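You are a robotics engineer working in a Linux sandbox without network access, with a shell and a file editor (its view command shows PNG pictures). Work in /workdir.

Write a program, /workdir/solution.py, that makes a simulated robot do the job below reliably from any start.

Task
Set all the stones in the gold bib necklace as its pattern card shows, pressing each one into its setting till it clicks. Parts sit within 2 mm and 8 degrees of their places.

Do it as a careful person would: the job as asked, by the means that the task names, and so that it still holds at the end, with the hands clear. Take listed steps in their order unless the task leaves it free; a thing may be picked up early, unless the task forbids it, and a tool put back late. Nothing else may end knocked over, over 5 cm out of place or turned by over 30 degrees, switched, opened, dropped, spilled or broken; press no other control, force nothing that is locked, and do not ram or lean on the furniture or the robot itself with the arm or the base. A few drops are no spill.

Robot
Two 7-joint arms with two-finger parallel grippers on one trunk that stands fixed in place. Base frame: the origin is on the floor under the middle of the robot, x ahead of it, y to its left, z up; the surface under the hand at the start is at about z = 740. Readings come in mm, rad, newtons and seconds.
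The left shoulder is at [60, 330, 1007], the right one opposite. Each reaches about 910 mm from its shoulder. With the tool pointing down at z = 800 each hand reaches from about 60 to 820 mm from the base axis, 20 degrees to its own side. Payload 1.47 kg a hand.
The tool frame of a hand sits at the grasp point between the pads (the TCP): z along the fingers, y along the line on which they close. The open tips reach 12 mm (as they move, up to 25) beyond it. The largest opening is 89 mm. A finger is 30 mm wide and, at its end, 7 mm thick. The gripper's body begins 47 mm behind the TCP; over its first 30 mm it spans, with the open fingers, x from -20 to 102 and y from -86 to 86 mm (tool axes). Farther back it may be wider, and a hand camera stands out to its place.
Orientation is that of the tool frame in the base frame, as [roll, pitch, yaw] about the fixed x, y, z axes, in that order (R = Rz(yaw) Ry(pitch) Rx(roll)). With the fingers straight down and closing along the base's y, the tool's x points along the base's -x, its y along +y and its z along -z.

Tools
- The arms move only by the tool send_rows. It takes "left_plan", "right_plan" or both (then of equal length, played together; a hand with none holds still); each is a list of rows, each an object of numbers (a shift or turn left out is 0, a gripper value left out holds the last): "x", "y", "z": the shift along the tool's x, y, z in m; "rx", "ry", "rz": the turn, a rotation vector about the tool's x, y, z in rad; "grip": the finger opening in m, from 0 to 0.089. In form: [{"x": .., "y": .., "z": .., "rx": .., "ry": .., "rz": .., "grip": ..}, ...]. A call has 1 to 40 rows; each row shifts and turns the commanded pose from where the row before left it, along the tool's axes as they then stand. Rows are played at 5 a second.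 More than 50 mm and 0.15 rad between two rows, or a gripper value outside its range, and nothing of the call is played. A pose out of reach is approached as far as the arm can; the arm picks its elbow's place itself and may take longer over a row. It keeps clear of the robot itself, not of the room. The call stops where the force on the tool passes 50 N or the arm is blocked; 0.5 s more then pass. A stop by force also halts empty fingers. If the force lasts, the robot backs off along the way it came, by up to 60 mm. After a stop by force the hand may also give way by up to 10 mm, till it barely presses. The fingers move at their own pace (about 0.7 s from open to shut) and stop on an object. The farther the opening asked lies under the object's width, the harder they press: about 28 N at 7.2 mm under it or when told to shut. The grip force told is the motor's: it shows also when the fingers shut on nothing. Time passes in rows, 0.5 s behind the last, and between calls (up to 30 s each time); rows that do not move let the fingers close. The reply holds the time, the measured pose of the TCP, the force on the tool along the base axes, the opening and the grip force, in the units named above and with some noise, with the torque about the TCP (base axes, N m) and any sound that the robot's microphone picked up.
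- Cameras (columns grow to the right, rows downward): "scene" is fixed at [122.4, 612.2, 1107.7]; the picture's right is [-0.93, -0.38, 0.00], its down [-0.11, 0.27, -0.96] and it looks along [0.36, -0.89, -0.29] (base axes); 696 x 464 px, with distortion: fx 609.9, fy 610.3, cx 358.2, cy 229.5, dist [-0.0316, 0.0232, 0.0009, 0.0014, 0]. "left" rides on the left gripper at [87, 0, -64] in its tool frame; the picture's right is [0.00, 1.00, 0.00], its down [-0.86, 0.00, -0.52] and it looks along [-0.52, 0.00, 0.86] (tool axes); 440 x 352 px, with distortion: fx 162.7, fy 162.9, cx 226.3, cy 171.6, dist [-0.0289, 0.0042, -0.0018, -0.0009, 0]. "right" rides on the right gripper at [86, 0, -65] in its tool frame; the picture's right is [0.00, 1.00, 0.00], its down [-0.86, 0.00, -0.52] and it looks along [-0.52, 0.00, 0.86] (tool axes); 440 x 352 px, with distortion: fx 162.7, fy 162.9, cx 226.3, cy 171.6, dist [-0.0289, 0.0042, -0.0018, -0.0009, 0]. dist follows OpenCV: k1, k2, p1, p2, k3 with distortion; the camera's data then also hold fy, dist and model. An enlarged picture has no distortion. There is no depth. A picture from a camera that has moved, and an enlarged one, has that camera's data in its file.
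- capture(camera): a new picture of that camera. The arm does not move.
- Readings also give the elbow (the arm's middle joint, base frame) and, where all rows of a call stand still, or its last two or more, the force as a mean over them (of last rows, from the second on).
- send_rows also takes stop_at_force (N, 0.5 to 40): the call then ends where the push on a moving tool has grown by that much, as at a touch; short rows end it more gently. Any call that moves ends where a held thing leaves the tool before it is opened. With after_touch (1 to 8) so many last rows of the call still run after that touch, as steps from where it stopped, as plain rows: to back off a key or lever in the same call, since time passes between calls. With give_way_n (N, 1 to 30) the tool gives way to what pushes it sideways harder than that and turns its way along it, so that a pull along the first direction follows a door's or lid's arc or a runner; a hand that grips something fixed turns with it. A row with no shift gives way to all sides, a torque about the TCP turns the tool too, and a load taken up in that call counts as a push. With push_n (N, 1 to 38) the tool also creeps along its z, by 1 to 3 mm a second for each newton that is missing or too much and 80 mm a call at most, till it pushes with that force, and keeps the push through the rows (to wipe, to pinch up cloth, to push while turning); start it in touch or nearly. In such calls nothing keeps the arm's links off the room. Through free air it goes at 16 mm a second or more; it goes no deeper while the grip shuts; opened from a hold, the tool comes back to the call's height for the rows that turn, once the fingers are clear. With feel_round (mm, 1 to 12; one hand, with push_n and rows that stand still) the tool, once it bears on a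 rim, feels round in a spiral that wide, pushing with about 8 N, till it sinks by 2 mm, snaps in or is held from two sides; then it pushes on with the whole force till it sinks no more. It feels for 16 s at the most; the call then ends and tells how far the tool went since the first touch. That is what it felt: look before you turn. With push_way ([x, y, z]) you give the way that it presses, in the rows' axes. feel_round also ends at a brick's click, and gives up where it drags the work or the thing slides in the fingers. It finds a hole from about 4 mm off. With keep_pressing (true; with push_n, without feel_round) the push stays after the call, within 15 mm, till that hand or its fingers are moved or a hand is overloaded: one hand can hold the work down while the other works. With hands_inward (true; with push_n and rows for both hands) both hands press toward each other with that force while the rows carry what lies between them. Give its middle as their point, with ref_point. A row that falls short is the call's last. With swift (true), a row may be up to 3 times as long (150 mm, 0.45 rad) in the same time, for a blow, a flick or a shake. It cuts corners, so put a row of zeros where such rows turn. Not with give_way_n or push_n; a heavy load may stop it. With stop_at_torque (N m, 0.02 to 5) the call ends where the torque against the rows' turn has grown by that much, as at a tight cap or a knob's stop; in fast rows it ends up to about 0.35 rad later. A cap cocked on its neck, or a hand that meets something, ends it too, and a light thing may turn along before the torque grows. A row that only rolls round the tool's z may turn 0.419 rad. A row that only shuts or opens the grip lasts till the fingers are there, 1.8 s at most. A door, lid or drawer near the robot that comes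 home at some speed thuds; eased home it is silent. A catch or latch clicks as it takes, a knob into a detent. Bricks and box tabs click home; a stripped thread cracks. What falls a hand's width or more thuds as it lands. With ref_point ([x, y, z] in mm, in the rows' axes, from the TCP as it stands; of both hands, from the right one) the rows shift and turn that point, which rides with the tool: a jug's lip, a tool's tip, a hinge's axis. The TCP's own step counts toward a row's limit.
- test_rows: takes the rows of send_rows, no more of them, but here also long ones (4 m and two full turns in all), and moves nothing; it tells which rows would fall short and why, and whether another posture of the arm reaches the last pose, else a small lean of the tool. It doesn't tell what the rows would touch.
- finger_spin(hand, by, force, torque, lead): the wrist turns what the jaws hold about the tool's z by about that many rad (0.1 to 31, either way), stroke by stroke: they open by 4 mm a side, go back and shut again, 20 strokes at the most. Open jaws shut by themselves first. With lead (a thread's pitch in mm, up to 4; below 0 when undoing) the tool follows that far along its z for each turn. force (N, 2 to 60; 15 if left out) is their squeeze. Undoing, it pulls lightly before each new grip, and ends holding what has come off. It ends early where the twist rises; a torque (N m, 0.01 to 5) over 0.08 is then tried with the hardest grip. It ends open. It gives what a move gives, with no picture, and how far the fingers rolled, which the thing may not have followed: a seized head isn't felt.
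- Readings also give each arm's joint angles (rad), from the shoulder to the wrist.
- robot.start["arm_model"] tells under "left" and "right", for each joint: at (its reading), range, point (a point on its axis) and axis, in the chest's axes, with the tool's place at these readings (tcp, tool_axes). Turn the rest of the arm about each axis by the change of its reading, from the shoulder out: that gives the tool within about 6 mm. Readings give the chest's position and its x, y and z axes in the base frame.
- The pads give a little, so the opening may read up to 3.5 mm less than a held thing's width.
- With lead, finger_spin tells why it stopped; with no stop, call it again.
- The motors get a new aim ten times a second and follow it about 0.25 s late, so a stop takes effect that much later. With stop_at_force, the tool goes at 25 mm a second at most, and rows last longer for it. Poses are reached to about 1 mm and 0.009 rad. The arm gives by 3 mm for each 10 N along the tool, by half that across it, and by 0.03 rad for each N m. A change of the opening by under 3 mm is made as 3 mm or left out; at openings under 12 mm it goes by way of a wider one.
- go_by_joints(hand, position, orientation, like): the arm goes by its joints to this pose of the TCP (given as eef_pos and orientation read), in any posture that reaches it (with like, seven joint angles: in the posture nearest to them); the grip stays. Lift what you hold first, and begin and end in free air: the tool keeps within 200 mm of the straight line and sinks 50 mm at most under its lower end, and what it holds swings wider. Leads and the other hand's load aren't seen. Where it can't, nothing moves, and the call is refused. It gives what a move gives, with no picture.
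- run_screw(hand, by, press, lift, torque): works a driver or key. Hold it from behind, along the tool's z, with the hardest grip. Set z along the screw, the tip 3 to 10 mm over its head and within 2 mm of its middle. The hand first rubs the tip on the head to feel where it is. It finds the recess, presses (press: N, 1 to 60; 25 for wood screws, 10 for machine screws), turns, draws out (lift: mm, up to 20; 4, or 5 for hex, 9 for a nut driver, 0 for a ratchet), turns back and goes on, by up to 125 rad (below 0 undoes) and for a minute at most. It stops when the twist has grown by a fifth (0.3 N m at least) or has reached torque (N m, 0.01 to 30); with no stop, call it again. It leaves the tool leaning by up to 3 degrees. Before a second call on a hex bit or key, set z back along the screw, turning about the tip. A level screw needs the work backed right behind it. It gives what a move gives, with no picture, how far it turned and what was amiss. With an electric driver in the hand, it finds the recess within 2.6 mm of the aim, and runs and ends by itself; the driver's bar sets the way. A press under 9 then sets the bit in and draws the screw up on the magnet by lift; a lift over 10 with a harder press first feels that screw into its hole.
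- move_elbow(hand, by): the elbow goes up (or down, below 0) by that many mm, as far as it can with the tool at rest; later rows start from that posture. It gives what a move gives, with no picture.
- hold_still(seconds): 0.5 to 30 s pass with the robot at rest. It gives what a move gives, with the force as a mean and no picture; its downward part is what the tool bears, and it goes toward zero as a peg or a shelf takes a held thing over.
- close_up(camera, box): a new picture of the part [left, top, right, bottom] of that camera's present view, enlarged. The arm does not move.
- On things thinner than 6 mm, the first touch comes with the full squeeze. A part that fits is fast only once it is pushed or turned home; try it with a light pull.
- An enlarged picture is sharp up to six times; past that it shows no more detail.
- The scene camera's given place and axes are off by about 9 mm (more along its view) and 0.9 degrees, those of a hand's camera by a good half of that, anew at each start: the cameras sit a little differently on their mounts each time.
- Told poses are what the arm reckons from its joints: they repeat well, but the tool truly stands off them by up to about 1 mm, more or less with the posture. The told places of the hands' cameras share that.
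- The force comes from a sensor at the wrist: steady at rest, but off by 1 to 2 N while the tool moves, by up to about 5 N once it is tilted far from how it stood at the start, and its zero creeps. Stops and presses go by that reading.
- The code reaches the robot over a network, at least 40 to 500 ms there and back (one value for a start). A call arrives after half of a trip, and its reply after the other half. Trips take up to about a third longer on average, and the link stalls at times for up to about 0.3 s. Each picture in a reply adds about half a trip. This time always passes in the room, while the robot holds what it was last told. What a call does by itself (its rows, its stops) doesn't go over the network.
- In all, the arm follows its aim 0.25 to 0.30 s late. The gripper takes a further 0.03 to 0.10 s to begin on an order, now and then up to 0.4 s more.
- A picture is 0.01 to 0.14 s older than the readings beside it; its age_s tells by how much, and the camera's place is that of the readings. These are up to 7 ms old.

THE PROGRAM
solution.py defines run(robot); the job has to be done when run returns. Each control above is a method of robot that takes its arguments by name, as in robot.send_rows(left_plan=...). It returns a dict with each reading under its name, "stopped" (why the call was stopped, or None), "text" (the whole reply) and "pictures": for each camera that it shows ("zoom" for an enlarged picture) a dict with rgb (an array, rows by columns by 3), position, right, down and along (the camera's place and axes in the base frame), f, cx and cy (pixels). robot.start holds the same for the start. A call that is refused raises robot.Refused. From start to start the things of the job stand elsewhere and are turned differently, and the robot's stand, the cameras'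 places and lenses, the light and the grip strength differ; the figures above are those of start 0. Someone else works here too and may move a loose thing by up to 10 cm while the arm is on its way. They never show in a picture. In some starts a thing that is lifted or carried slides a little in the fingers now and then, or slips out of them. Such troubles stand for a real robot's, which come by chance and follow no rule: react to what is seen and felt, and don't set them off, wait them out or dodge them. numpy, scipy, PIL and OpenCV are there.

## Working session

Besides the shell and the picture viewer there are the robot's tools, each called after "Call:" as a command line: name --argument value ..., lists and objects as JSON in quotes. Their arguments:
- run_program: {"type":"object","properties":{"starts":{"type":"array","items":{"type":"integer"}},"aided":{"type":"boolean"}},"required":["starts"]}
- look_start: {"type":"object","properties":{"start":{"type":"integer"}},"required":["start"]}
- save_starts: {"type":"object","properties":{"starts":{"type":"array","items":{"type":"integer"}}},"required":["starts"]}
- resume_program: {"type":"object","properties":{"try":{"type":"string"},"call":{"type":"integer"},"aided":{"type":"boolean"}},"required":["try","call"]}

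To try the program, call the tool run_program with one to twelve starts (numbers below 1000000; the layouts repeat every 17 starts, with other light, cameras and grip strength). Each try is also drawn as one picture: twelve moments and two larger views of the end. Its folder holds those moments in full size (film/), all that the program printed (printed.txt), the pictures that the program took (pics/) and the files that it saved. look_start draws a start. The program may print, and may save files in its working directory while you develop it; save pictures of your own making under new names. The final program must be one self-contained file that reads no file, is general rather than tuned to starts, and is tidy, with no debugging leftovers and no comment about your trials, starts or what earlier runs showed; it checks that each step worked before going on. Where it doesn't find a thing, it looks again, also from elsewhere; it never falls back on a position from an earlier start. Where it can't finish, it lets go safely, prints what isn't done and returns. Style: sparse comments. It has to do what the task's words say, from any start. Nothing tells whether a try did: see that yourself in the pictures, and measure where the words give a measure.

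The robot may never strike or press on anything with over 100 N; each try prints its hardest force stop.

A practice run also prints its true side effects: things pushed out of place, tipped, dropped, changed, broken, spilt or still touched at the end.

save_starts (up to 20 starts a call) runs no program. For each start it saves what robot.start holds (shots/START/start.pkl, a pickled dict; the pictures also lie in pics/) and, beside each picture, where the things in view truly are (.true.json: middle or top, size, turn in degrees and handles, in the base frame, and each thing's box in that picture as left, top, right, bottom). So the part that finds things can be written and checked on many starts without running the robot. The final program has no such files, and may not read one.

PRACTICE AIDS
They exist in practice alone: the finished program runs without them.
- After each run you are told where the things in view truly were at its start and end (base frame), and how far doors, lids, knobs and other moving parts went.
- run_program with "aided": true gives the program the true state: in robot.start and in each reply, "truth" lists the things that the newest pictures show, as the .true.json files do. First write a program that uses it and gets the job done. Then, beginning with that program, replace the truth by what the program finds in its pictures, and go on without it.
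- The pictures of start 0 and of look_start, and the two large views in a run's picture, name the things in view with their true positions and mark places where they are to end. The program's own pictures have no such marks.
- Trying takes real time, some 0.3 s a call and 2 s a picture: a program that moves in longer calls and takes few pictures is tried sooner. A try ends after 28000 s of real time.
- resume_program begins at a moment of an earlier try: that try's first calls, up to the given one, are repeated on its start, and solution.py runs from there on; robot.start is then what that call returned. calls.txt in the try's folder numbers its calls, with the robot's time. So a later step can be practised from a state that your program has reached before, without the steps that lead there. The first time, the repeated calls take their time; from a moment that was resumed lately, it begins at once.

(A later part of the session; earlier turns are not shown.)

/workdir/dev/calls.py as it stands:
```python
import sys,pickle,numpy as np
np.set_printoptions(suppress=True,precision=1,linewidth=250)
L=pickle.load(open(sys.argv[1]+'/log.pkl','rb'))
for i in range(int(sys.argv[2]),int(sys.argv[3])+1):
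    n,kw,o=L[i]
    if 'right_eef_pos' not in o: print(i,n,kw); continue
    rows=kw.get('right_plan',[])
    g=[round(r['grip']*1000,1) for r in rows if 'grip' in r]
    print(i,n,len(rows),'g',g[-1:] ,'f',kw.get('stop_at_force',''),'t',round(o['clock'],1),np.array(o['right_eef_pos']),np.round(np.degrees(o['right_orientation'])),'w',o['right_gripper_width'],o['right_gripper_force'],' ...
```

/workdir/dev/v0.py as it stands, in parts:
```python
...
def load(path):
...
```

Call:
run_program --starts '[119,120,122,125,127,128,130,133]'

```text
start 119: the program ran to its end; ended at 1183 s after 822 calls; force stops 0; side effects: none; picture: runs/013_start119/film.png
truly, at the start (base frame, mm): teardrop stone middle [418.0, -363.0, 750.0], turned -98.0 degrees; square stone middle [405.0, -5.0, 750.0], turned -88.0 degrees; hexagon stone middle [361.0, -405.0, 750.0], turned -98.0 degrees; oval stone middle [303.0, 41.0, 750.0], turned -88.0 degrees; oval stone middle [460.0, -420.0, 750.0], turned -98.0 degrees; round stone middle [355.0, -7.0, 750.0], turned -88.0 degrees; round stone middle [517.0, -378.0, 750.0], turned -98.0 degrees; round stone middle [369.0, -356.0, 750.0], turned -98.0 degrees; round stone middle [453.0, 47.0, 750.0], turned -88.0 degrees; square stone middle [403.0, 45.0, 750.0], turned -88.0 degrees; square stone middle [411.0, -412.0, 750.0], turned -98.0 degrees; round stone middle [468.0, -370.0, 750.0], turned -98.0 degrees; round stone middle [305.0, -9.0, 750.0], turned -88.0 degrees; yarn peg middle [402.0, 135.0, 801.0], turned -90.0 degrees; yarn peg middle [450.0, 135.0, 801.0], turned -90.0 degrees; yarn peg middle [498.0, 135.0, 801.0], turned -90.0 degrees
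truly, at the end (base frame, mm): teardrop stone middle [367.0, -173.0, 769.0], turned -91.0 degrees; square stone middle [406.0, -174.0, 769.0], turned -91.0 degrees; hexagon stone middle [379.0, -300.0, 746.0], turned 51.0 degrees; oval stone middle [413.0, -136.0, 769.0], turned -90.0 degrees; oval stone middle [412.0, -212.0, 769.0], turned -91.0 degrees; round stone middle [447.0, -142.0, 769.0], turned -91.0 degrees; round stone middle [446.0, -206.0, 769.0], turned 157.0 degrees; round stone middle [430.0, -246.0, 769.0], turned -90.0 degrees; round stone middle [431.0, -103.0, 769.0], turned -90.0 degrees; square stone middle [465.0, -116.0, 769.0], turned -91.0 degrees; square stone middle [464.0, -234.0, 769.0], turned -91.0 degrees; round stone middle [492.0, -251.0, 769.0], turned -91.0 degrees; round stone middle [493.0, -98.0, 769.0], turned -89.0 degrees; bib necklace middle [468.0, -175.0, 763.0], turned -91.0 degrees; stone tray middle [379.0, 20.0, 744.0], turned -88.0 degrees; stone tray middle [440.0, -392.0, 744.0], turned -98.0 degrees
Not set: the hexagon stone at [-82.   0.] on the bib
calls 823 clock 1183.4 elbow y -343.0 -151.9 cpu 128

start 120: the program ran to its end; ended at 1369 s after 886 calls; force stops 0; side effects: none; picture: runs/013_start120/film.png
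truly, at the start (base frame, mm): teardrop stone middle [561.0, -339.0, 750.0], turned -92.0 degrees; square stone middle [659.0, -16.0, 750.0], turned -90.0 degrees; hexagon stone middle [510.0, -387.0, 750.0], turned -92.0 degrees; oval stone middle [559.0, 34.0, 750.0], turned -90.0 degrees; oval stone middle [610.0, -390.0, 750.0], turned -92.0 degrees; round stone middle [609.0, -16.0, 750.0], turned -90.0 degrees; round stone middle [661.0, -342.0, 750.0], turned -92.0 degrees; round stone middle [511.0, -337.0, 750.0], turned -92.0 degrees; round stone middle [709.0, 34.0, 750.0], turned -90.0 degrees; square stone middle [659.0, 34.0, 750.0], turned -90.0 degrees; square stone middle [560.0, -389.0, 750.0], turned -92.0 degrees; round stone middle [611.0, -340.0, 750.0], turned -92.0 degrees; round stone middle [559.0, -16.0, 750.0], turned -90.0 degrees; winding handle middle [554.0, 135.0, 778.0], turned -90.0 degrees; yarn peg middle [602.0, 135.0, 801.0], turned -90.0 degrees; yarn peg middle [650.0, 135.0, 801.0], turned -90.0 degrees
truly, at the end (base frame, mm): teardrop stone middle [564.0, -176.0, 769.0], turned -89.0 degrees; square stone middle [603.0, -175.0, 769.0], turned -88.0 degrees; hexagon stone middle [618.0, -302.0, 749.0], turned -131.0 degrees; oval stone middle [611.0, -212.0, 769.0], turned -88.0 degrees; oval stone middle [608.0, -137.0, 769.0], turned -88.0 degrees; round stone middle [645.0, -205.0, 769.0], turned 114.0 degrees; round stone middle [643.0, -141.0, 769.0], turned -88.0 degrees; round stone middle [630.0, -245.0, 769.0], turned -88.0 degrees; round stone middle [625.0, -103.0, 769.0], turned -89.0 degrees; square stone middle [660.0, -114.0, 769.0], turned -88.0 degrees; square stone middle [664.0, -232.0, 769.0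], turned 90.0 degrees; round stone middle [692.0, -248.0, 769.0], turned -89.0 degrees; round stone middle [687.0, -95.0, 769.0], turned -86.0 degrees; bib necklace middle [665.0, -173.0, 763.0], turned -88.0 degrees; stone tray middle [637.0, 10.0, 744.0], turned -90.0 degrees; stone tray middle [583.0, -367.0, 744.0], turned -92.0 degrees
Not set: the hexagon stone at [-82.   0.] on the bib
calls 887 clock 1369.3 elbow y -358.0 -131.9 cpu 197

start 122: the program ran to its end; ended at 1737 s after 1125 calls; force stops 0; side effects: none; picture: runs/013_start122/film.png
truly, at the start (base frame, mm): teardrop stone middle [511.0, -434.0, 750.0], turned -92.0 degrees; square stone middle [524.0, -100.0, 750.0], turned -84.0 degrees; hexagon stone middle [460.0, -482.0, 750.0], turned -92.0 degrees; oval stone middle [420.0, -60.0, 750.0], turned -84.0 degrees; oval stone middle [559.0, -486.0, 750.0], turned -92.0 degrees; round stone middle [474.0, -105.0, 750.0], turned -84.0 degrees; round stone middle [611.0, -438.0, 750.0], turned -92.0 degrees; round stone middle [462.0, -432.0, 750.0], turned -92.0 degrees; round stone middle [569.0, -45.0, 750.0], turned -84.0 degrees; square stone middle [519.0, -50.0, 750.0], turned -84.0 degrees; square stone middle [510.0, -484.0, 750.0], turned -92.0 degrees; round stone middle [561.0, -436.0, 750.0], turned -92.0 degrees; round stone middle [425.0, -110.0, 750.0], turned -84.0 degrees; yarn peg middle [502.0, 35.0, 801.0], turned -90.0 degrees; yarn peg middle [550.0, 35.0, 801.0], turned -90.0 degrees; winding handle middle [454.0, 35.0, 778.0], turned -90.0 degrees
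truly, at the end (base frame, mm): 
Not set: the hexagon stone at [-82.   0.] on the bib
Not set: the big round stone at [-75. -32.] on the bib
calls 1126 clock 1736.8 elbow y -366.9 -149.1 cpu 325

start 125: the program ran to its end; ended at 1765 s after 1075 calls; force stops 0; side effects: none; picture: runs/013_start125/film.png
truly, at the start (base frame, mm): teardrop stone middle [619.0, -453.0, 750.0], turned -97.0 degrees; square stone middle [596.0, -100.0, 750.0], turned -88.0 degrees; hexagon stone middle [563.0, -497.0, 750.0], turned -97.0 degrees; oval stone middle [494.0, -54.0, 750.0], turned -88.0 degrees; oval stone middle [663.0, -508.0, 750.0], turned -97.0 degrees; round stone middle [546.0, -102.0, 750.0], turned -88.0 degrees; round stone middle [718.0, -464.0, 750.0], turned -97.0 degrees; round stone middle [569.0, -447.0, 750.0], turned -97.0 degrees; round stone middle [644.0, -48.0, 750.0], turned -88.0 degrees; square stone middle [594.0, -50.0, 750.0], turned -88.0 degrees; square stone middle [613.0, -502.0, 750.0], turned -97.0 degrees; round stone middle [668.0, -458.0, 750.0], turned -97.0 degrees; round stone middle [496.0, -104.0, 750.0], turned -88.0 degrees; winding handle middle [554.0, 35.0, 778.0], turned -90.0 degrees; yarn peg middle [602.0, 35.0, 801.0], turned -90.0 degrees; yarn peg middle [650.0, 35.0, 801.0], turned -90.0 degrees
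truly, at the end (base frame, mm): teardrop stone middle [567.0, -275.0, 769.0], turned -89.0 degrees; square stone middle [606.0, -275.0, 769.0], turned -89.0 degrees; hexagon stone middle [610.0, -397.0, 750.0], turned -157.0 degrees; oval stone middle [612.0, -312.0, 769.0], turned 91.0 degrees; oval stone middle [611.0, -237.0, 769.0], turned -89.0 degrees; round stone middle [695.0, -395.0, 746.0], turned 134.0 degrees; round stone middle [646.0, -242.0, 769.0], turned -90.0 degrees; round stone middle [629.0, -203.0, 769.0], turned -89.0 degrees; round stone middle [631.0, -346.0, 769.0], turned -90.0 degrees; square stone middle [664.0, -215.0, 769.0], turned -89.0 degrees; square stone middle [665.0, -333.0, 769.0], turned 91.0 degrees; round stone middle [693.0, -350.0, 769.0], turned -89.0 degrees; round stone middle [691.0, -197.0, 769.0], turned -89.0 degrees; bib necklace middle [668.0, -274.0, 763.0], turned -89.0 degrees; stone tray middle [572.0, -75.0, 744.0], turned -88.0 degrees; stone tray middle [640.0, -479.0, 744.0], turned -97.0 degrees
Not set: the hexagon stone at [-82.   0.] on the bib
Not set: the big round stone at [-75. -32.] on the bib
calls 1076 clock 1764.6 elbow y -392.0 -164.0 cpu 279

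start 127: the program ran to its end; ended at 1352 s after 773 calls; force stops 0; side effects: none; picture: runs/013_start127/film.png
truly, at the start (base frame, mm): teardrop stone middle [489.0, -344.0, 750.0], turned -101.0 degrees; square stone middle [539.0, -11.0, 750.0], turned -89.0 degrees; hexagon stone middle [431.0, -384.0, 750.0], turned -101.0 degrees; oval stone middle [439.0, 38.0, 750.0], turned -89.0 degrees; oval stone middle [529.0, -403.0, 750.0], turned -101.0 degrees; round stone middle [489.0, -12.0, 750.0], turned -89.0 degrees; round stone middle [587.0, -363.0, 750.0], turned -101.0 degrees; round stone middle [440.0, -335.0, 750.0], turned -101.0 degrees; round stone middle [589.0, 40.0, 750.0], turned -89.0 degrees; square stone middle [539.0, 39.0, 750.0], turned -89.0 degrees; square stone middle [480.0, -393.0, 750.0], turned -101.0 degrees; round stone middle [538.0, -353.0, 750.0], turned -101.0 degrees; round stone middle [439.0, -12.0, 750.0], turned -89.0 degrees; yarn peg middle [550.0, 135.0, 801.0], turned -90.0 degrees; yarn peg middle [598.0, 135.0, 801.0], turned -90.0 degrees; yarn peg middle [502.0, 135.0, 801.0], turned -90.0 degrees
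truly, at the end (base frame, mm): teardrop stone middle [467.0, -170.0, 769.0], turned -92.0 degrees; square stone middle [506.0, -171.0, 769.0], turned -92.0 degrees; hexagon stone middle [540.0, -172.0, 769.0], turned 28.0 degrees; oval stone middle [511.0, -209.0, 769.0], turned -91.0 degrees; oval stone middle [514.0, -134.0, 769.0], turned -91.0 degrees; round stone middle [547.0, -141.0, 769.0], turned -92.0 degrees; round stone middle [545.0, -205.0, 769.0], turned 109.0 degrees; round stone middle [533.0, -101.0, 769.0], turned -91.0 degrees; round stone middle [528.0, -244.0, 769.0], turned -92.0 degrees; square stone middle [567.0, -114.0, 769.0], turned -89.0 degrees; square stone middle [563.0, -232.0, 769.0], turned 178.0 degrees; round stone middle [590.0, -251.0, 769.0], turned -92.0 degrees; round stone middle [595.0, -98.0, 769.0], turned -92.0 degrees; bib necklace middle [568.0, -173.0, 763.0], turned -92.0 degrees; stone tray middle [515.0, 14.0, 744.0], turned -89.0 degrees; stone tray middle [510.0, -374.0, 744.0], turned -101.0 degrees
All stones are set.
calls 774 clock 1351.8 elbow y -340.0 -138.9 cpu 122

start 128: the program ran to its end; ended at 1536 s after 880 calls; force stops 4, the hardest at 50 N; side effects: none; picture: runs/013_start128/film.png
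truly, at the start (base frame, mm): teardrop stone middle [548.0, -406.0, 750.0], turned -87.0 degrees; square stone middle [587.0, -65.0, 750.0], turned -91.0 degrees; hexagon stone middle [501.0, -459.0, 750.0], turned -87.0 degrees; oval stone middle [488.0, -13.0, 750.0], turned -91.0 degrees; oval stone middle [601.0, -453.0, 750.0], turned -87.0 degrees; round stone middle [537.0, -64.0, 750.0], turned -91.0 degrees; round stone middle [648.0, -400.0, 750.0], turned -87.0 degrees; round stone middle [498.0, -409.0, 750.0], turned -87.0 degrees; round stone middle [638.0, -15.0, 750.0], turned -91.0 degrees; square stone middle [588.0, -15.0, 750.0], turned -91.0 degrees; square stone middle [551.0, -456.0, 750.0], turned -87.0 degrees; round stone middle [598.0, -403.0, 750.0], turned -87.0 degrees; round stone middle [487.0, -63.0, 750.0], turned -91.0 degrees; yarn peg middle [552.0, 85.0, 801.0], turned -90.0 degrees; yarn peg middle [600.0, 85.0, 801.0], turned -90.0 degrees; winding handle middle [504.0, 85.0, 778.0], turned -90.0 degrees
truly, at the end (base frame, mm): teardrop stone middle [516.0, -231.0, 769.0], turned -87.0 degrees; square stone middle [554.0, -229.0, 769.0], turned -87.0 degrees; hexagon stone middle [566.0, -363.0, 746.0], turned 171.0 degrees; oval stone middle [559.0, -191.0, 769.0], turned -86.0 degrees; oval stone middle [563.0, -266.0, 769.0], turned -87.0 degrees; round stone middle [597.0, -258.0, 769.0], turned -155.0 degrees; round stone middle [593.0, -194.0, 769.0], turned -88.0 degrees; round stone middle [575.0, -156.0, 769.0], turned -87.0 degrees; round stone middle [583.0, -299.0, 769.0], turned -88.0 degrees; square stone middle [617.0, -284.0, 769.0], turned 93.0 degrees; square stone middle [610.0, -166.0, 769.0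], turned -87.0 degrees; round stone middle [645.0, -300.0, 769.0], turned -88.0 degrees; round stone middle [637.0, -147.0, 769.0], turned -85.0 degrees; bib necklace middle [617.0, -225.0, 763.0], turned -87.0 degrees; stone tray middle [563.0, -40.0, 744.0], turned -91.0 degrees; stone tray middle [576.0, -432.0, 744.0], turned -87.0 degrees
Not set: the hexagon stone at [-82.   0.] on the bib
calls 881 clock 1535.8 elbow y -351.2 -148.9 cpu 116

start 130: the program ran to its end; ended at 1479 s after 926 calls; force stops 0; side effects: none; picture: runs/013_start130/film.png
truly, at the start (base frame, mm): teardrop stone middle [636.0, -362.0, 750.0], turned -95.0 degrees; square stone middle [568.0, -4.0, 750.0], turned -89.0 degrees; hexagon stone middle [581.0, -407.0, 750.0], turned -95.0 degrees; oval stone middle [467.0, 44.0, 750.0], turned -89.0 degrees; oval stone middle [681.0, -416.0, 750.0], turned -95.0 degrees; round stone middle [518.0, -5.0, 750.0], turned -89.0 degrees; round stone middle [735.0, -371.0, 750.0], turned -95.0 degrees; round stone middle [586.0, -357.0, 750.0], turned -95.0 degrees; round stone middle [617.0, 47.0, 750.0], turned -89.0 degrees; square stone middle [567.0, 46.0, 750.0], turned -89.0 degrees; square stone middle [631.0, -412.0, 750.0], turned -95.0 degrees; round stone middle [685.0, -367.0, 750.0], turned -95.0 degrees; round stone middle [468.0, -6.0, 750.0], turned -89.0 degrees; yarn peg middle [552.0, 135.0, 801.0], turned -90.0 degrees; winding handle middle [504.0, 135.0, 778.0], turned -90.0 degrees; yarn peg middle [600.0, 135.0, 801.0], turned -90.0 degrees
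truly, at the end (base frame, mm): teardrop stone middle [516.0, -167.0, 769.0], turned -94.0 degrees; square stone middle [555.0, -170.0, 769.0], turned -94.0 degrees; hexagon stone middle [589.0, -172.0, 769.0], turned -33.0 degrees; oval stone middle [564.0, -132.0, 769.0], turned 87.0 degrees; oval stone middle [795.0, -315.0, 746.0], turned 0.0 degrees; round stone middle [593.0, -204.0, 769.0], turned -48.0 degrees; round stone middle [597.0, -140.0, 769.0], turned -93.0 degrees; round stone middle [584.0, -100.0, 769.0], turned -93.0 degrees; round stone middle [575.0, -243.0, 769.0], turned -95.0 degrees; square stone middle [610.0, -232.0, 769.0], turned 176.0 degrees; square stone middle [618.0, -115.0, 769.0], turned -94.0 degrees; round stone middle [637.0, -252.0, 769.0], turned -94.0 degrees; round stone middle [646.0, -99.0, 769.0], turned -93.0 degrees; bib necklace middle [617.0, -174.0, 763.0], turned -94.0 degrees; stone tray middle [544.0, 22.0, 744.0], turned -89.0 degrees; stone tray middle [660.0, -390.0, 744.0], turned -95.0 degrees
Not set: the oval stone at [-110.  -38.] on the bib
calls 927 clock 1479.3 elbow y -343.0 -139.1 cpu 224

start 133: the program ran to its end; ended at 1434 s after 933 calls; force stops 0; side effects: none; picture: runs/013_start133/film.png
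truly, at the start (base frame, mm): teardrop stone middle [498.0, -442.0, 750.0], turned -103.0 degrees; square stone middle [541.0, -111.0, 750.0], turned -89.0 degrees; hexagon stone middle [438.0, -479.0, 750.0], turned -103.0 degrees; oval stone middle [441.0, -63.0, 750.0], turned -89.0 degrees; oval stone middle [535.0, -502.0, 750.0], turned -103.0 degrees; round stone middle [491.0, -112.0, 750.0], turned -89.0 degrees; round stone middle [595.0, -464.0, 750.0], turned -103.0 degrees; round stone middle [449.0, -430.0, 750.0], turned -103.0 degrees; round stone middle [591.0, -60.0, 750.0], turned -89.0 degrees; square stone middle [541.0, -61.0, 750.0], turned -89.0 degrees; square stone middle [487.0, -490.0, 750.0], turned -103.0 degrees; round stone middle [547.0, -453.0, 750.0], turned -103.0 degrees; round stone middle [441.0, -113.0, 750.0], turned -89.0 degrees; yarn peg middle [552.0, 35.0, 801.0], turned -90.0 degrees; winding handle middle [504.0, 35.0, 778.0], turned -90.0 degrees; yarn peg middle [600.0, 35.0, 801.0], turned -90.0 degrees
truly, at the end (base frame, mm): teardrop stone middle [517.0, -271.0, 769.0], turned -91.0 degrees; square stone middle [556.0, -272.0, 769.0], turned -91.0 degrees; hexagon stone middle [558.0, -395.0, 746.0], turned -123.0 degrees; oval stone middle [562.0, -310.0, 769.0], turned 90.0 degrees; oval stone middle [563.0, -234.0, 769.0], turned -91.0 degrees; round stone middle [597.0, -241.0, 769.0], turned -91.0 degrees; round stone middle [596.0, -305.0, 769.0], turned 111.0 degrees; round stone middle [582.0, -201.0, 769.0], turned -91.0 degrees; round stone middle [579.0, -344.0, 769.0], turned -90.0 degrees; square stone middle [614.0, -332.0, 769.0], turned -1.0 degrees; square stone middle [616.0, -214.0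, 769.0], turned -91.0 degrees; round stone middle [644.0, -197.0, 769.0], turned -91.0 degrees; round stone middle [641.0, -350.0, 769.0], turned -92.0 degrees; bib necklace middle [618.0, -273.0, 763.0], turned -91.0 degrees; stone tray middle [517.0, -86.0, 744.0], turned -89.0 degrees; stone tray middle [517.0, -472.0, 744.0], turned -103.0 degrees
Not set: the hexagon stone at [-82.   0.] on the bib
calls 934 clock 1434.0 elbow y -393.2 -157.2 cpu 188
```

```bash
cd /workdir; grep LAID runs/013_start119/notes.txt runs/013_start133/notes.txt | cut -c1-150; f(){ echo == $1; grep -v "  load\|swivel" runs/013_start$1/notes.txt | cut -c1-150 | awk -F'[[ ]' -v a=$2 -v b=$3 '$2>=a && $2<=b'; }; f 119 36 110;  f 133 36 100
```

```text
runs/013_start119/notes.txt:[34 80s] LAID 0 hexagon -122 -104 True [ 399.7 -281.5  795.6]
runs/013_start119/notes.txt:[191 296s] LAID 2 oval -1 33 True [ 519.2 -139.   797.1]
runs/013_start119/notes.txt:[250 390s] LAID 3 oval -32 -53 True [ 489.3 -228.5  800. ]
runs/013_start119/notes.txt:[406 615s] LAID 6 small square -24 -31 True [ 497.7 -206.8  791.2]
runs/013_start119/notes.txt:[519 786s] LAID 8 big round -55 -107 True [ 468.6 -282.5  789.5]
runs/013_start133/notes.txt:[44 96s] LAID 0 hexagon -122 -104 True [ 550.  -380.7  795.3]
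runs/013_start133/notes.txt:[245 396s] LAID 2 oval -1 33 True [ 669.6 -239.   796.1]
runs/013_start133/notes.txt:[304 494s] LAID 3 oval -32 -53 True [ 640.5 -328.1  798.7]
runs/013_start133/notes.txt:[432 694s] LAID 6 small square -24 -31 True [ 646.1 -305.8  791. ]
runs/013_start133/notes.txt:[575 939s] LAID 8 big round -55 -107 True [ 615.4 -381.2  790.1]
== 119
[42 88s] close hexagon 0.356 [ 379.91 -302.27  744.  ] [0.18 0.1  0.  ] 0.000
[42 88s] survey 4 {0: ([380.0, -302.0, 744.0], 0.36)}
[44 93s] close hexagon 0.468 [ 378.87 -300.97  744.  ] [-1.03  1.3  -0.  ] 0.000
[44 93s] inspect 0 0.468 0.037
[46 97s] floor 13.100
[47 97s] picked [-8.12  0.  ] [ 0.13  0.27 14.1 ] 7.547 [-0.17  0.22 42.1 ] True 0.000
[55 103s] close hexagon 0.362 [ 379.86 -302.29  744.  ] [-0.16 -0.07  0.  ] 0.000
[55 103s] survey 4 {0: ([380.0, -302.0, 744.0], 0.36)}
[57 110s] close hexagon 0.449 [ 379.52 -300.55  744.  ] [-0.33  1.74 -0.  ] 0.000
[57 110s] inspect 0 0.449 0.031
[59 114s] floor 13.100
[60 114s] picked [51.4  0. ] [-0.22 -0.15 14.1 ] 7.547 [ 0.43  0.15 42.1 ] True 0.000
[68 121s] close hexagon 0.355 [ 379.84 -302.67  744.  ] [ 0.14 -0.29  0.  ] 0.000
[68 121s] survey 4 {0: ([380.0, -303.0, 744.0], 0.36)}
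[70 128s] close hexagon 0.514 [ 378.33 -300.48  744.  ] [-1.51  2.19 -0.  ] 0.000
[70 128s] inspect 0 0.514 0.092
[72 132s] floor 13.100
[73 132s] picked [-68.45   0.  ] [-0.43 -0.12 14.  ] 7.547 [ 0.05 -0.68 42.  ] True 0.000
[81 138s] close hexagon 0.352 [ 380.06 -302.6   744.  ] [-0.05 -0.27  0.  ] 0.000
[81 138s] survey 4 {0: ([380.0, -303.0, 744.0], 0.35)}
[83 144s] close hexagon 0.473 [ 378.99 -300.92  744.  ] [-1.08  1.69 -0.  ] 0.000
[83 144s] inspect 0 0.473 0.043
[85 148s] floor 13.100
[86 149s] picked [-8.37  0.  ] [-0.59  0.02 13.9 ] 7.547 [ 0.58 -0.05 41.9 ] True 0.000
[94 154s] close hexagon 0.365 [ 380.33 -302.33  744.  ] [-0.02  0.14  0.  ] 0.000
[94 154s] survey 4 {0: ([380.0, -302.0, 744.0], 0.36)}
[96 161s] close hexagon 0.432 [ 379.44 -300.66  744.  ] [-0.89  1.67 -0.  ] 0.000
[96 161s] inspect 0 0.432 0.033
[98 164s] floor 13.200
[99 165s] picked [51.53  0.  ] [-0.34 -0.34 14.3 ] 7.547 [ 0.69  0.07 42.3 ] True 0.000
[107 172s] close hexagon 0.348 [ 380.04 -302.36  744.  ] [ 0.14 -0.08  0.  ] 0.000
[107 172s] survey 4 {0: ([380.0, -302.0, 744.0], 0.35)}
[109 179s] close hexagon 0.492 [ 378.32 -300.38  744.  ] [-1.71  1.98 -0.  ] 0.000
[109 179s] inspect 0 0.492 0.090
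== 133
[36 74s] close hexagon 0.574 [ 437.87 -479.73  744.  ] [-0.96  1.21 -0.  ] 0.000
[36 74s] inspect 0 0.574 0.144
[39 80s] floor -1.723
[41 82s] picked [ 77.45 -20.  ] [-0.39  0.13 -0.62] 0.147 [ 9.07  0.37 27.88] False 0.000
[44 96s] LAID 0 hexagon -122 -104 True [ 550.  -380.7  795.3]
[52 104s] close hexagon 0.490 [ 559.73 -398.23  744.37] [ 0.4  -2.43  0.37] 130.488
[52 104s] survey 4 {0: ([560.0, -398.0, 744.0], 0.49)}
[54 113s] close hexagon 0.486 [ 558.22 -394.99  744.  ] [-1.52  3.24 -0.  ] 0.000
[54 113s] inspect 0 0.486 0.553
[56 117s] close hexagon 0.489 [ 558.3  -395.26  744.  ] [ 0.09 -0.27 -0.  ] 0.000
[56 117s] inspect 0 0.489 0.130
[58 121s] floor 12.900
[59 122s] picked [-2.55  0.  ] [ 0.2  -0.04 13.9 ] 7.847 [-0.28 -0.1  41.9 ] True 0.000
[67 127s] close hexagon 0.544 [ 558.82 -395.66  742.74] [ 0.04  0.52 -1.26] 161.974
[67 127s] survey 4 {0: ([559.0, -396.0, 743.0], 0.54)}
[69 136s] close hexagon 0.150 [ 559.34 -393.05  744.  ] [ 0.52  2.61 -0.  ] 0.000
[69 136s] inspect 0 0.150 0.601
[75 142s] close hexagon 0.497 [ 559.32 -398.29  744.38] [ 0.14 -1.9   0.38] 131.555
[75 142s] survey 4 {0: ([559.0, -398.0, 744.0], 0.5)}
[77 151s] close hexagon 0.469 [ 557.9  -395.18  744.  ] [-1.42  3.1  -0.  ] 0.000
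[77 151s] inspect 0 0.469 0.495
[79 156s] close hexagon 0.334 [ 558.81 -395.07  744.  ] [ 0.91  0.11 -0.  ] 0.000
[79 156s] inspect 0 0.334 0.061
[81 160s] floor 12.800
[82 161s] picked [57.14  0.  ] [-0.51 -0.43 13.7 ] 7.847 [ 0.72  0.27 41.7 ] True 0.000
[90 168s] close hexagon 0.351 [ 559.4  -395.67  741.8 ] [ 0.44  0.47 -2.2 ] 12.757
[91 168s] close hexagon 0.316 [ 559.13 -396.28  744.  ] [-0.02 -0.1   0.  ] 0.000
[92 168s] close hexagon 0.128 [ 611.22 -371.06  760.  ] [ 3.02 -0.89  0.  ] 0.000
[94 168s] close hexagon 0.562 [ 559.08 -395.59  742.76] [ 0.14  0.41 -1.24] 161.991
[94 168s] survey 5 {0: ([559.0, -396.0, 743.0], 0.56)}
[96 180s] close hexagon 0.510 [ 558.13 -395.18  744.  ] [-0.96  0.41 -0.  ] 0.000
[96 180s] inspect 0 0.510 0.055
[98 184s] floor 12.800
[99 185s] picked [-62.59   0.  ] [-0.83  0.58 13.5 ] 8.947 [ 0.73 -0.7  41.5 ] True 0.000
```

View /workdir/runs/013_start133/film.png

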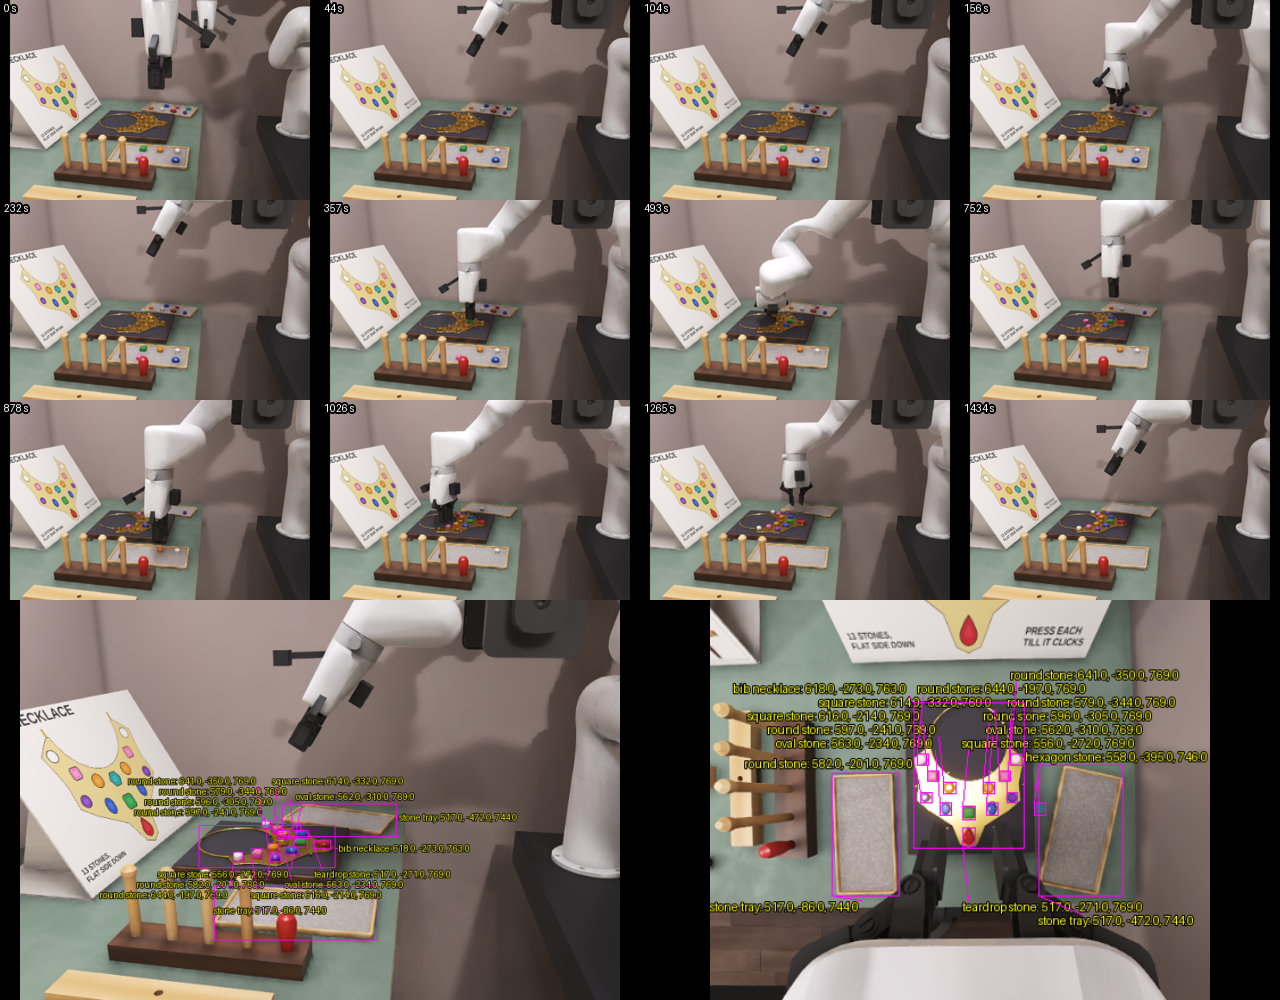

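```bash
cd /workdir; grep "STOP\|thud" runs/013_*/notes.txt | cut -c1-200; f(){ echo == $1; grep -v "  load\|swivel" runs/013_start$1/notes.txt | cut -c1-150 | awk -F'[[ ]' -v a=$2 -v b=$3 '$2>=a && $2<=b'; }; grep LAID runs/013_start130/notes.txt; cat > dev/story.py <<'E'
import sys,glob,pickle,numpy as np
for run in sorted(glob.glob(f'runs/{sys.argv[1]}_*')):
    N=pickle.load(open(run+'/notes.pkl','rb')); S={}; idx=None; last=None
    for n in N:
        a=n['a']
        if a[0]=='calibrated': O=a[1]
        if a[0]=='close': last=a
        if a[0]=='inspect': idx=a[1]; cur=f'({last[3][0]-O[0]:.0f},{last[3][1]-O[1]:.0f},{last[3][2]:.0f} t{last[5]:.0f} s{last[2]:.2f})' 
        if a[0]=='inspect' and a[2]<0.3 and idx in S: S[idx].append('?')
        if a[0]=='LAID': S[a[1]]=[f'{a[2]} @{n["call"]}:']
        if a[0]=='STOP' and 'held thing' in a[2]: S.setdefault(idx,[]).append(f'SLIP@{n["call"]}')
        if idx in S:
            if a[0]=='picked': S[idx].append(cur+(f'X{a[2][2]:.0f}' if a[3]>5.5 else 'MISS' if a[3]<-5.5 else f'roll{a[6]:.0f}' if a[6] else 'F' if a[5] else 'r'))
            if a[0]=='pressed': S[idx].append('SET' if a[2] else 'noclick')
    print(run)
    for i,s in S.items(): print('  ',i,' '.join(s[:9]),*(['...',len(s),s[-1]] if len(s)>9 else []))
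E
python3 dev/story.py 013
```

```text
runs/013_start127/notes.txt:[47 101s] STOP send_rows stopped in row 17 (right hand): the held thing left the tool; the commanded pose is now the measured one
runs/013_start128/notes.txt:[137 260s] STOP send_rows stopped in row 1 (right hand): the force on the tool passed its limit at 50 N (the readings are from after the stop); the commanded pose is now th
runs/013_start128/notes.txt:[778 1370s] STOP send_rows stopped in row 1 (right hand): the force on the tool passed its limit at 50 N (the readings are from after the stop); the commanded pose is now t
runs/013_start128/notes.txt:[805 1416s] STOP send_rows stopped in row 1 (right hand): the force on the tool passed its limit at 50 N (the readings are from after the stop); the commanded pose is now t
runs/013_start128/notes.txt:[876 1529s] STOP send_rows stopped in row 1 (right hand): the force on the tool passed its limit at 50 N (the readings are from after the stop); the commanded pose is now t
runs/013_start130/notes.txt:[166 312s] STOP send_rows stopped in row 20 (right hand): the held thing left the tool; the commanded pose is now the measured one
[38 94s] LAID 0 hexagon -122 -104 True [ 548.3 -280.8  796.2]
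[120 236s] LAID 2 oval -1 33 True [ 671.7 -141.8  796.6]
[168 319s] LAID 3 oval -32 -53 True [ 648.  -231.9  800.1]
[285 503s] LAID 6 small square -24 -31 True [ 645.6 -207.7  790.9]
[513 861s] LAID 8 big round -55 -107 True [ 614.3 -282.8  789.8]
runs/013_start119
   0 hexagon @34: (-141,-127,744 t0 s0.47)X14 (-141,-127,744 t0 s0.45)X14 (-142,-127,744 t0 s0.51)X14 (-141,-127,744 t0 s0.47)X14 (-141,-127,744 t0 s0.43)X14 (-142,-126,744 t0 s0.49)X14 (-141,-127,744 t0 s0.48)X14 (-140,-127,744 t0 s0.44)X14 ... 20 (-142,-126,744 t0 s0.50)X14
   2 oval @191: (-218,217,744 t0 s0.38)r (-30,-2,760 t0 s0.41)F SET
   3 oval @250: (-5,-68,759 t173 s0.45)X6 (-7,-71,759 t7 s0.31)r (-28,3,760 t0 s0.40)F SET
   6 small square @406: (-20,-37,760 t177 s0.57)roll78 (-31,-1,760 t90 s0.65)roll50 (-29,-6,760 t0 s0.52)F SET
   8 big round @519: (-37,-141,744 t0 s0.43)F (-30,-1,760 t0 s0.48)F SET
runs/013_start120
   0 hexagon @46: ? ? ? ? ? ? ? ? ... 20 ?
   2 oval @237: (-8,11,760 t0 s0.49)F SET
   3 oval @285: (-26,-77,764 t96 s0.58)r (-27,1,760 t90 s0.60)roll50 (-29,-7,760 t0 s0.45)F SET
   6 small square @434: (-18,-38,760 t177 s0.68)roll78 (-31,0,760 t90 s0.68)roll50 (-30,-6,760 t0 s0.55)F SET
   8 big round @586: (-40,-148,743 t158 s0.50)X3 (-42,-151,743 t167 s0.41)X5 (-42,-150,743 t162 s0.44)r (-29,4,760 t0 s0.54)F SET
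runs/013_start122
   0 hexagon @46: ? ? ? ? ? ? ? ? ... 20 ?
   2 oval @263: (-61,-212,744 t0 s0.43)r (-4,-27,760 t0 s0.47)F SET
   3 oval @328: (-40,-64,765 t130 s0.59)r (-28,5,760 t177 s0.60)roll78 ? (-29,26,760 t177 s0.57)roll78 ? (-21,24,760 t177 s0.57)roll78 (-43,-2,760 t90 s0.53)roll50 (-30,-8,760 t0 s0.44)F ... 10 SET
   6 small square @563: (-21,-38,760 t177 s0.66)roll78 (-28,9,760 t177 s0.68)roll78 (-26,-5,760 t90 s0.64)roll50 (-30,-6,760 t0 s0.49)F SET
   8 big round @695: (-23,-123,744 t0 s0.43)X14 ? ? ? ? ? ? ? ... 20 ?
runs/013_start125
   0 hexagon @41: (-110,-125,744 t90 s0.53)X13 (-110,-125,744 t90 s0.54)X14 (-110,-125,744 t90 s0.53)X14 (-110,-125,744 t90 s0.52)X14 (-110,-125,744 t90 s0.53)X14 (-110,-125,744 t90 s0.55)X13 ? (-110,-125,744 t90 s0.52)X14 ... 20 (-110,-125,744 t90 s0.52)X14
   2 oval @203: (2,5,760 t0 s0.44)F SET
   3 oval @249: (-21,-34,760 t93 s0.55)r (-29,-1,760 t90 s0.52)roll50 (-29,-7,760 t0 s0.43)F SET
   6 small square @394: ? (-17,-39,760 t177 s0.65)roll78 ? ? ? (-23,16,760 t177 s0.67)roll78 (-29,-2,760 t90 s0.61)roll50 (-30,-4,760 t0 s0.54)F ... 10 SET
   8 big round @575: (-23,-120,744 t0 s0.41)X14 (-24,-121,744 t0 s0.45)X14 (-24,-119,744 t0 s0.33)X14 (-24,-122,744 t0 s0.43)X13 (-23,-120,744 t0 s0.41)X14 ? (-24,-122,744 t0 s0.44)X15 (-24,-119,744 t0 s0.35)X14 ... 11 ?
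runs/013_start127
   0 hexagon @49: (-139,-96,760 t178 s0.61)roll78 (-27,-4,760 t90 s0.64)roll50 (-31,-3,760 t0 s0.61)F SET
   2 oval @147: (-17,15,760 t0 s0.46)F SET
   3 oval @193: (-27,-75,764 t82 s0.61)r (-28,3,760 t90 s0.57)roll50 (-30,-6,760 t0 s0.42)F SET
   6 small square @348: (-4,-48,760 t92 s0.63)r (-32,-0,760 t90 s0.64)roll50 (-32,-7,760 t0 s0.53)F SET
   8 big round @462: (-45,-140,744 t0 s0.40)MISS (-45,-142,744 t0 s0.39)MISS (-46,-139,744 t0 s0.38)MISS (-45,-140,744 t0 s0.41)MISS (-46,-139,744 t0 s0.41)MISS (-46,-136,744 t0 s0.42)MISS (-43,-137,744 t0 s0.41)MISS (-45,-134,744 t0 s0.40)r ... 11 SET
runs/013_start128
   0 hexagon @38: (-110,-141,744 t0 s0.45)MISS (-110,-139,744 t0 s0.52)MISS (-112,-142,744 t0 s0.45)MISS (-110,-141,744 t0 s0.46)MISS (-111,-140,744 t0 s0.51)MISS (-111,-143,744 t0 s0.45)MISS (-107,-141,744 t0 s0.46)F (-106,-139,744 t0 s0.50)MISS ... 20 (-102,-141,744 t0 s0.45)r
   2 oval @205: (-182,211,744 t0 s0.38)r (-30,-1,760 t0 s0.44)F SET
   3 oval @264: (-36,-61,765 t91 s0.62)r (-28,-2,760 t90 s0.52)roll50 (-30,-9,760 t0 s0.45)F SET
   6 small square @413: (-26,-23,760 t90 s0.61)roll50 (-30,-8,760 t0 s0.54)F SET
   8 big round @525: (-35,-130,744 t0 s0.40)X14 (-36,-132,744 t0 s0.43)X14 (-37,-132,744 t0 s0.42)F (-28,1,760 t0 s0.50)F SET
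runs/013_start130
   0 hexagon @38: (-144,-148,744 t0 s0.51)F (-32,-2,760 t0 s0.67)F SET
   2 oval @120: (11,-1,760 t0 s0.46)F SET
   3 oval @168:
   6 small square @285: ? (-24,-52,760 t91 s0.70)X4 (-24,-52,760 t91 s0.68)r (-28,0,760 t91 s0.60)roll50 (-30,-3,760 t0 s0.54)F SET
   8 big round @513: (38,-130,744 t0 s0.43)X13 (39,-129,744 t0 s0.43)X14 (39,-130,744 t0 s0.44)X9 (38,-130,744 t0 s0.43)X13 (39,-129,744 t0 s0.44)r (-27,1,760 t177 s0.66)roll78 (-27,-2,760 t91 s0.60)roll50 (-29,-5,760 t0 s0.50)F ... 10 SET
runs/013_start133
   0 hexagon @44: (-112,-121,744 t0 s0.49)X14 ? (-111,-121,744 t0 s0.33)X14 (-112,-121,744 t0 s0.51)X14 (-112,-121,744 t0 s0.49)X14 ? (-111,-121,744 t0 s0.34)X14 (-112,-121,744 t0 s0.52)X14 ... 20 (-112,-121,744 t0 s0.49)X14
   2 oval @245: (-135,-229,744 t0 s0.46)r (-4,-28,760 t0 s0.50)F SET
   3 oval @304: (-49,-18,760 t0 s0.47)X3 (-48,-19,760 t0 s0.47)F SET
   6 small square @432: (-25,-36,760 t177 s0.67)roll78 (-29,10,760 t177 s0.68)roll78 (-29,10,760 t177 s0.69)roll78 (-29,-1,760 t90 s0.68)roll50 (-30,-7,760 t0 s0.53)F SET
   8 big round @575: (-40,-140,744 t0 s0.44)F (-31,-1,760 t0 s0.51)F SET
```

```bash
cd /workdir; python3 dev/calls.py runs/013_start128 131 139 | cut -c1-200; python3 dev/calls.py runs/013_start130 164 168 | cut -c1-200; python3 dev/calls.py runs/013_start127 45 48 | cut -c1-200; python3 - <<'E'
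import json,glob,pickle,numpy as np
LAY=pickle.load(open('dev/layouts.pkl','rb'))
seen=set()
for s in range(17):
    T={}
    for f in glob.glob(f'shots/{s}/pics/*.true.json'):
        d=json.load(open(f)); d=d['things'] if isinstance(d,dict) and 'things' in d else d
        for t in d:
            if t['name'] not in seen: seen.add(t['name']); 
            if 'tray' in t['name']: T[tuple(t.get('centre'))]=t
    O=LAY[s][0]; out=[]
    for t in T.values():
        c=np.array(t['centre'][:2])-O; a=np.radians([v for k,v in t.items() if 'turn' in k or 'yaw' in k][0]); w,l=t['size'][:2]
        R=np.array([[np.cos(a),-np.sin(a)],[np.sin(a),np.cos(a)]]); P=np.array([(i*w/2,j*l/2) for i in(-1,1) for j in (-1,1)])@R.T+c
        P=P[np.argsort(abs(P[:,1]))[:2]]; out.append((t['size'],P.round().astype(int).tolist()))
    print(s,O,out)
print(seen)
E
```

```text
131 send_rows: 10 g [27.1] f  t 251.5 [ 561.4 -363.9  813.2] [180.  -0. -14.] w 26.8 0.0 F [ 0.1 -0.4 -0.1]  
132 close_up: {'camera': 'right', 'box': [192, 152, 267, 212]}
133 send_rows: 2 g [27.1] f  t 253.4 [ 563.2 -364.5  813.1] [180.  -0. -15.] w 26.8 0.1 F [ 0.  -0.3  0. ]  
134 send_rows: 9 g [] f 5.0 t 256.1 [ 563.4 -364.5  773.8] [180.  -0. -15.] w 26.8 0.0 F [ 0.5 -0.4  0.7]  
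135 send_rows: 11 g [] f 3.0 t 257.5 [ 563.3 -364.4  773.7] [180.  -0. -15.] w 26.8 0.2 F [ 0.2 -0.4  0.4] stopped in row 3 (right hand): the force on the tool changed by as muc 
136 send_rows: 1 g [] f  t 258.5 [ 563.2 -364.3  774.7] [180.  -0. -15.] w 26.8 0.1 F [ 0.2 -0.4  0. ]  
137 send_rows: 1 g [11.1] f  t 259.7 [ 563.2 -364.4  774.6] [180.   0. -15.] w 14.8 0.1 F [ 0.1 -0.7  0.2] stopped in row 1 (right hand): the force on the tool passed its limit  
138 send_rows: 1 g [25.1] f  t 260.7 [ 563.4 -364.2  774.6] [180.   0. -15.] w 24.7 0.0 F [ 0.  -0.3  0. ]  
139 send_rows: 2 g [] f  t 262.0 [ 562.4 -364.2  813.2] [180.  -0. -15.] w 24.7 0.0 F [ 0.2 -0.4 -0.3]  
164 send_rows: 1 g [14.0] f  t 305.7 [ 680.7 -414.1  773.7] [-180.   25.   84.] w 22.6 21.9 F [-0.1  0.   0.4]  
165 go_by_joints: 0 g [] f  t 307.6 [ 680.3 -414.5  773.8] [-180.   25.   85.] w 22.6 22.1 F [0.  0.1 0.2]  
166 send_rows: 31 g [] f  t 312.3 [ 654.8 -235.6  813.1] [-180.    0.  -65.] w 14.1 0.1 F [ 0.1 -0.5  0.8] stopped in row 20 (right hand): the held thing left the tool; the comm 
167 send_rows: 40 g [] f 3.0 t 318.1 [ 648.4 -231.6  791.8] [-180.  -21.  -67.] w 14.1 0.1 F [0.  0.2 1.2] stopped in row 25 (right hand): the force on the tool changed by as mu 
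168 send_rows: 1 g [] f  t 319.2 [ 648.  -231.9  800.1] [-180.  -21.  -67.] w 14.1 0.1 F [0.  0.2 0.2]  
45 send_rows: 1 g [] f  t 95.3 [ 430.5 -382.5  773.7] [180.  20.  79.] w 26.8 0.0 F [-0.2  0.1 -0.2]  
46 send_rows: 1 g [11.1] f  t 96.6 [ 430.5 -382.5  773.6] [-180.   20.   79.] w 19.2 20.1 F [-0.3  0.  -0.2]  
47 send_rows: 29 g [] f  t 100.7 [ 489.5 -233.1  812.7] [180.   0. -54.] w 10.8 0.0 F [-0.1  0.3 -0.6] stopped in row 17 (right hand): the held thing left the tool; the comm 
48 send_rows: 40 g [] f 3.0 t 107.0 [ 492.5 -249.7  795.1] [180. -19. -61.] w 10.8 0.0 F [0.3 0.3 0.6] stopped in row 28 (right hand): the force on the tool changed by as mu 
0 [ 520 -175] []
1 [ 720 -175] []
2 [ 720 -175] []
3 [ 620 -275] []
4 [ 720 -175] []
5 [ 720 -175] []
6 [ 720 -275] []
7 [ 720 -275] []
8 [ 620 -175] []
9 [ 670 -225] []
10 [ 670 -175] [([110.0, 215.0, 9.0], [[-47, -160], [-261, -175]])]
11 [ 670 -175] []
12 [ 720 -175] [([110.0, 215.0, 9.0], [[-202, -125], [11, -154]])]
13 [ 670 -225] []
14 [ 670 -275] []
15 [ 520 -175] [([110.0, 215.0, 9.0], [[-248, -134], [-34, -157]])]
16 [ 770 -225] []
{'oval stone', 'teardrop stone', 'bib necklace', 'hexagon stone', 'round stone', 'winding handle', 'stone tray', 'yarn peg', 'square stone'}
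```

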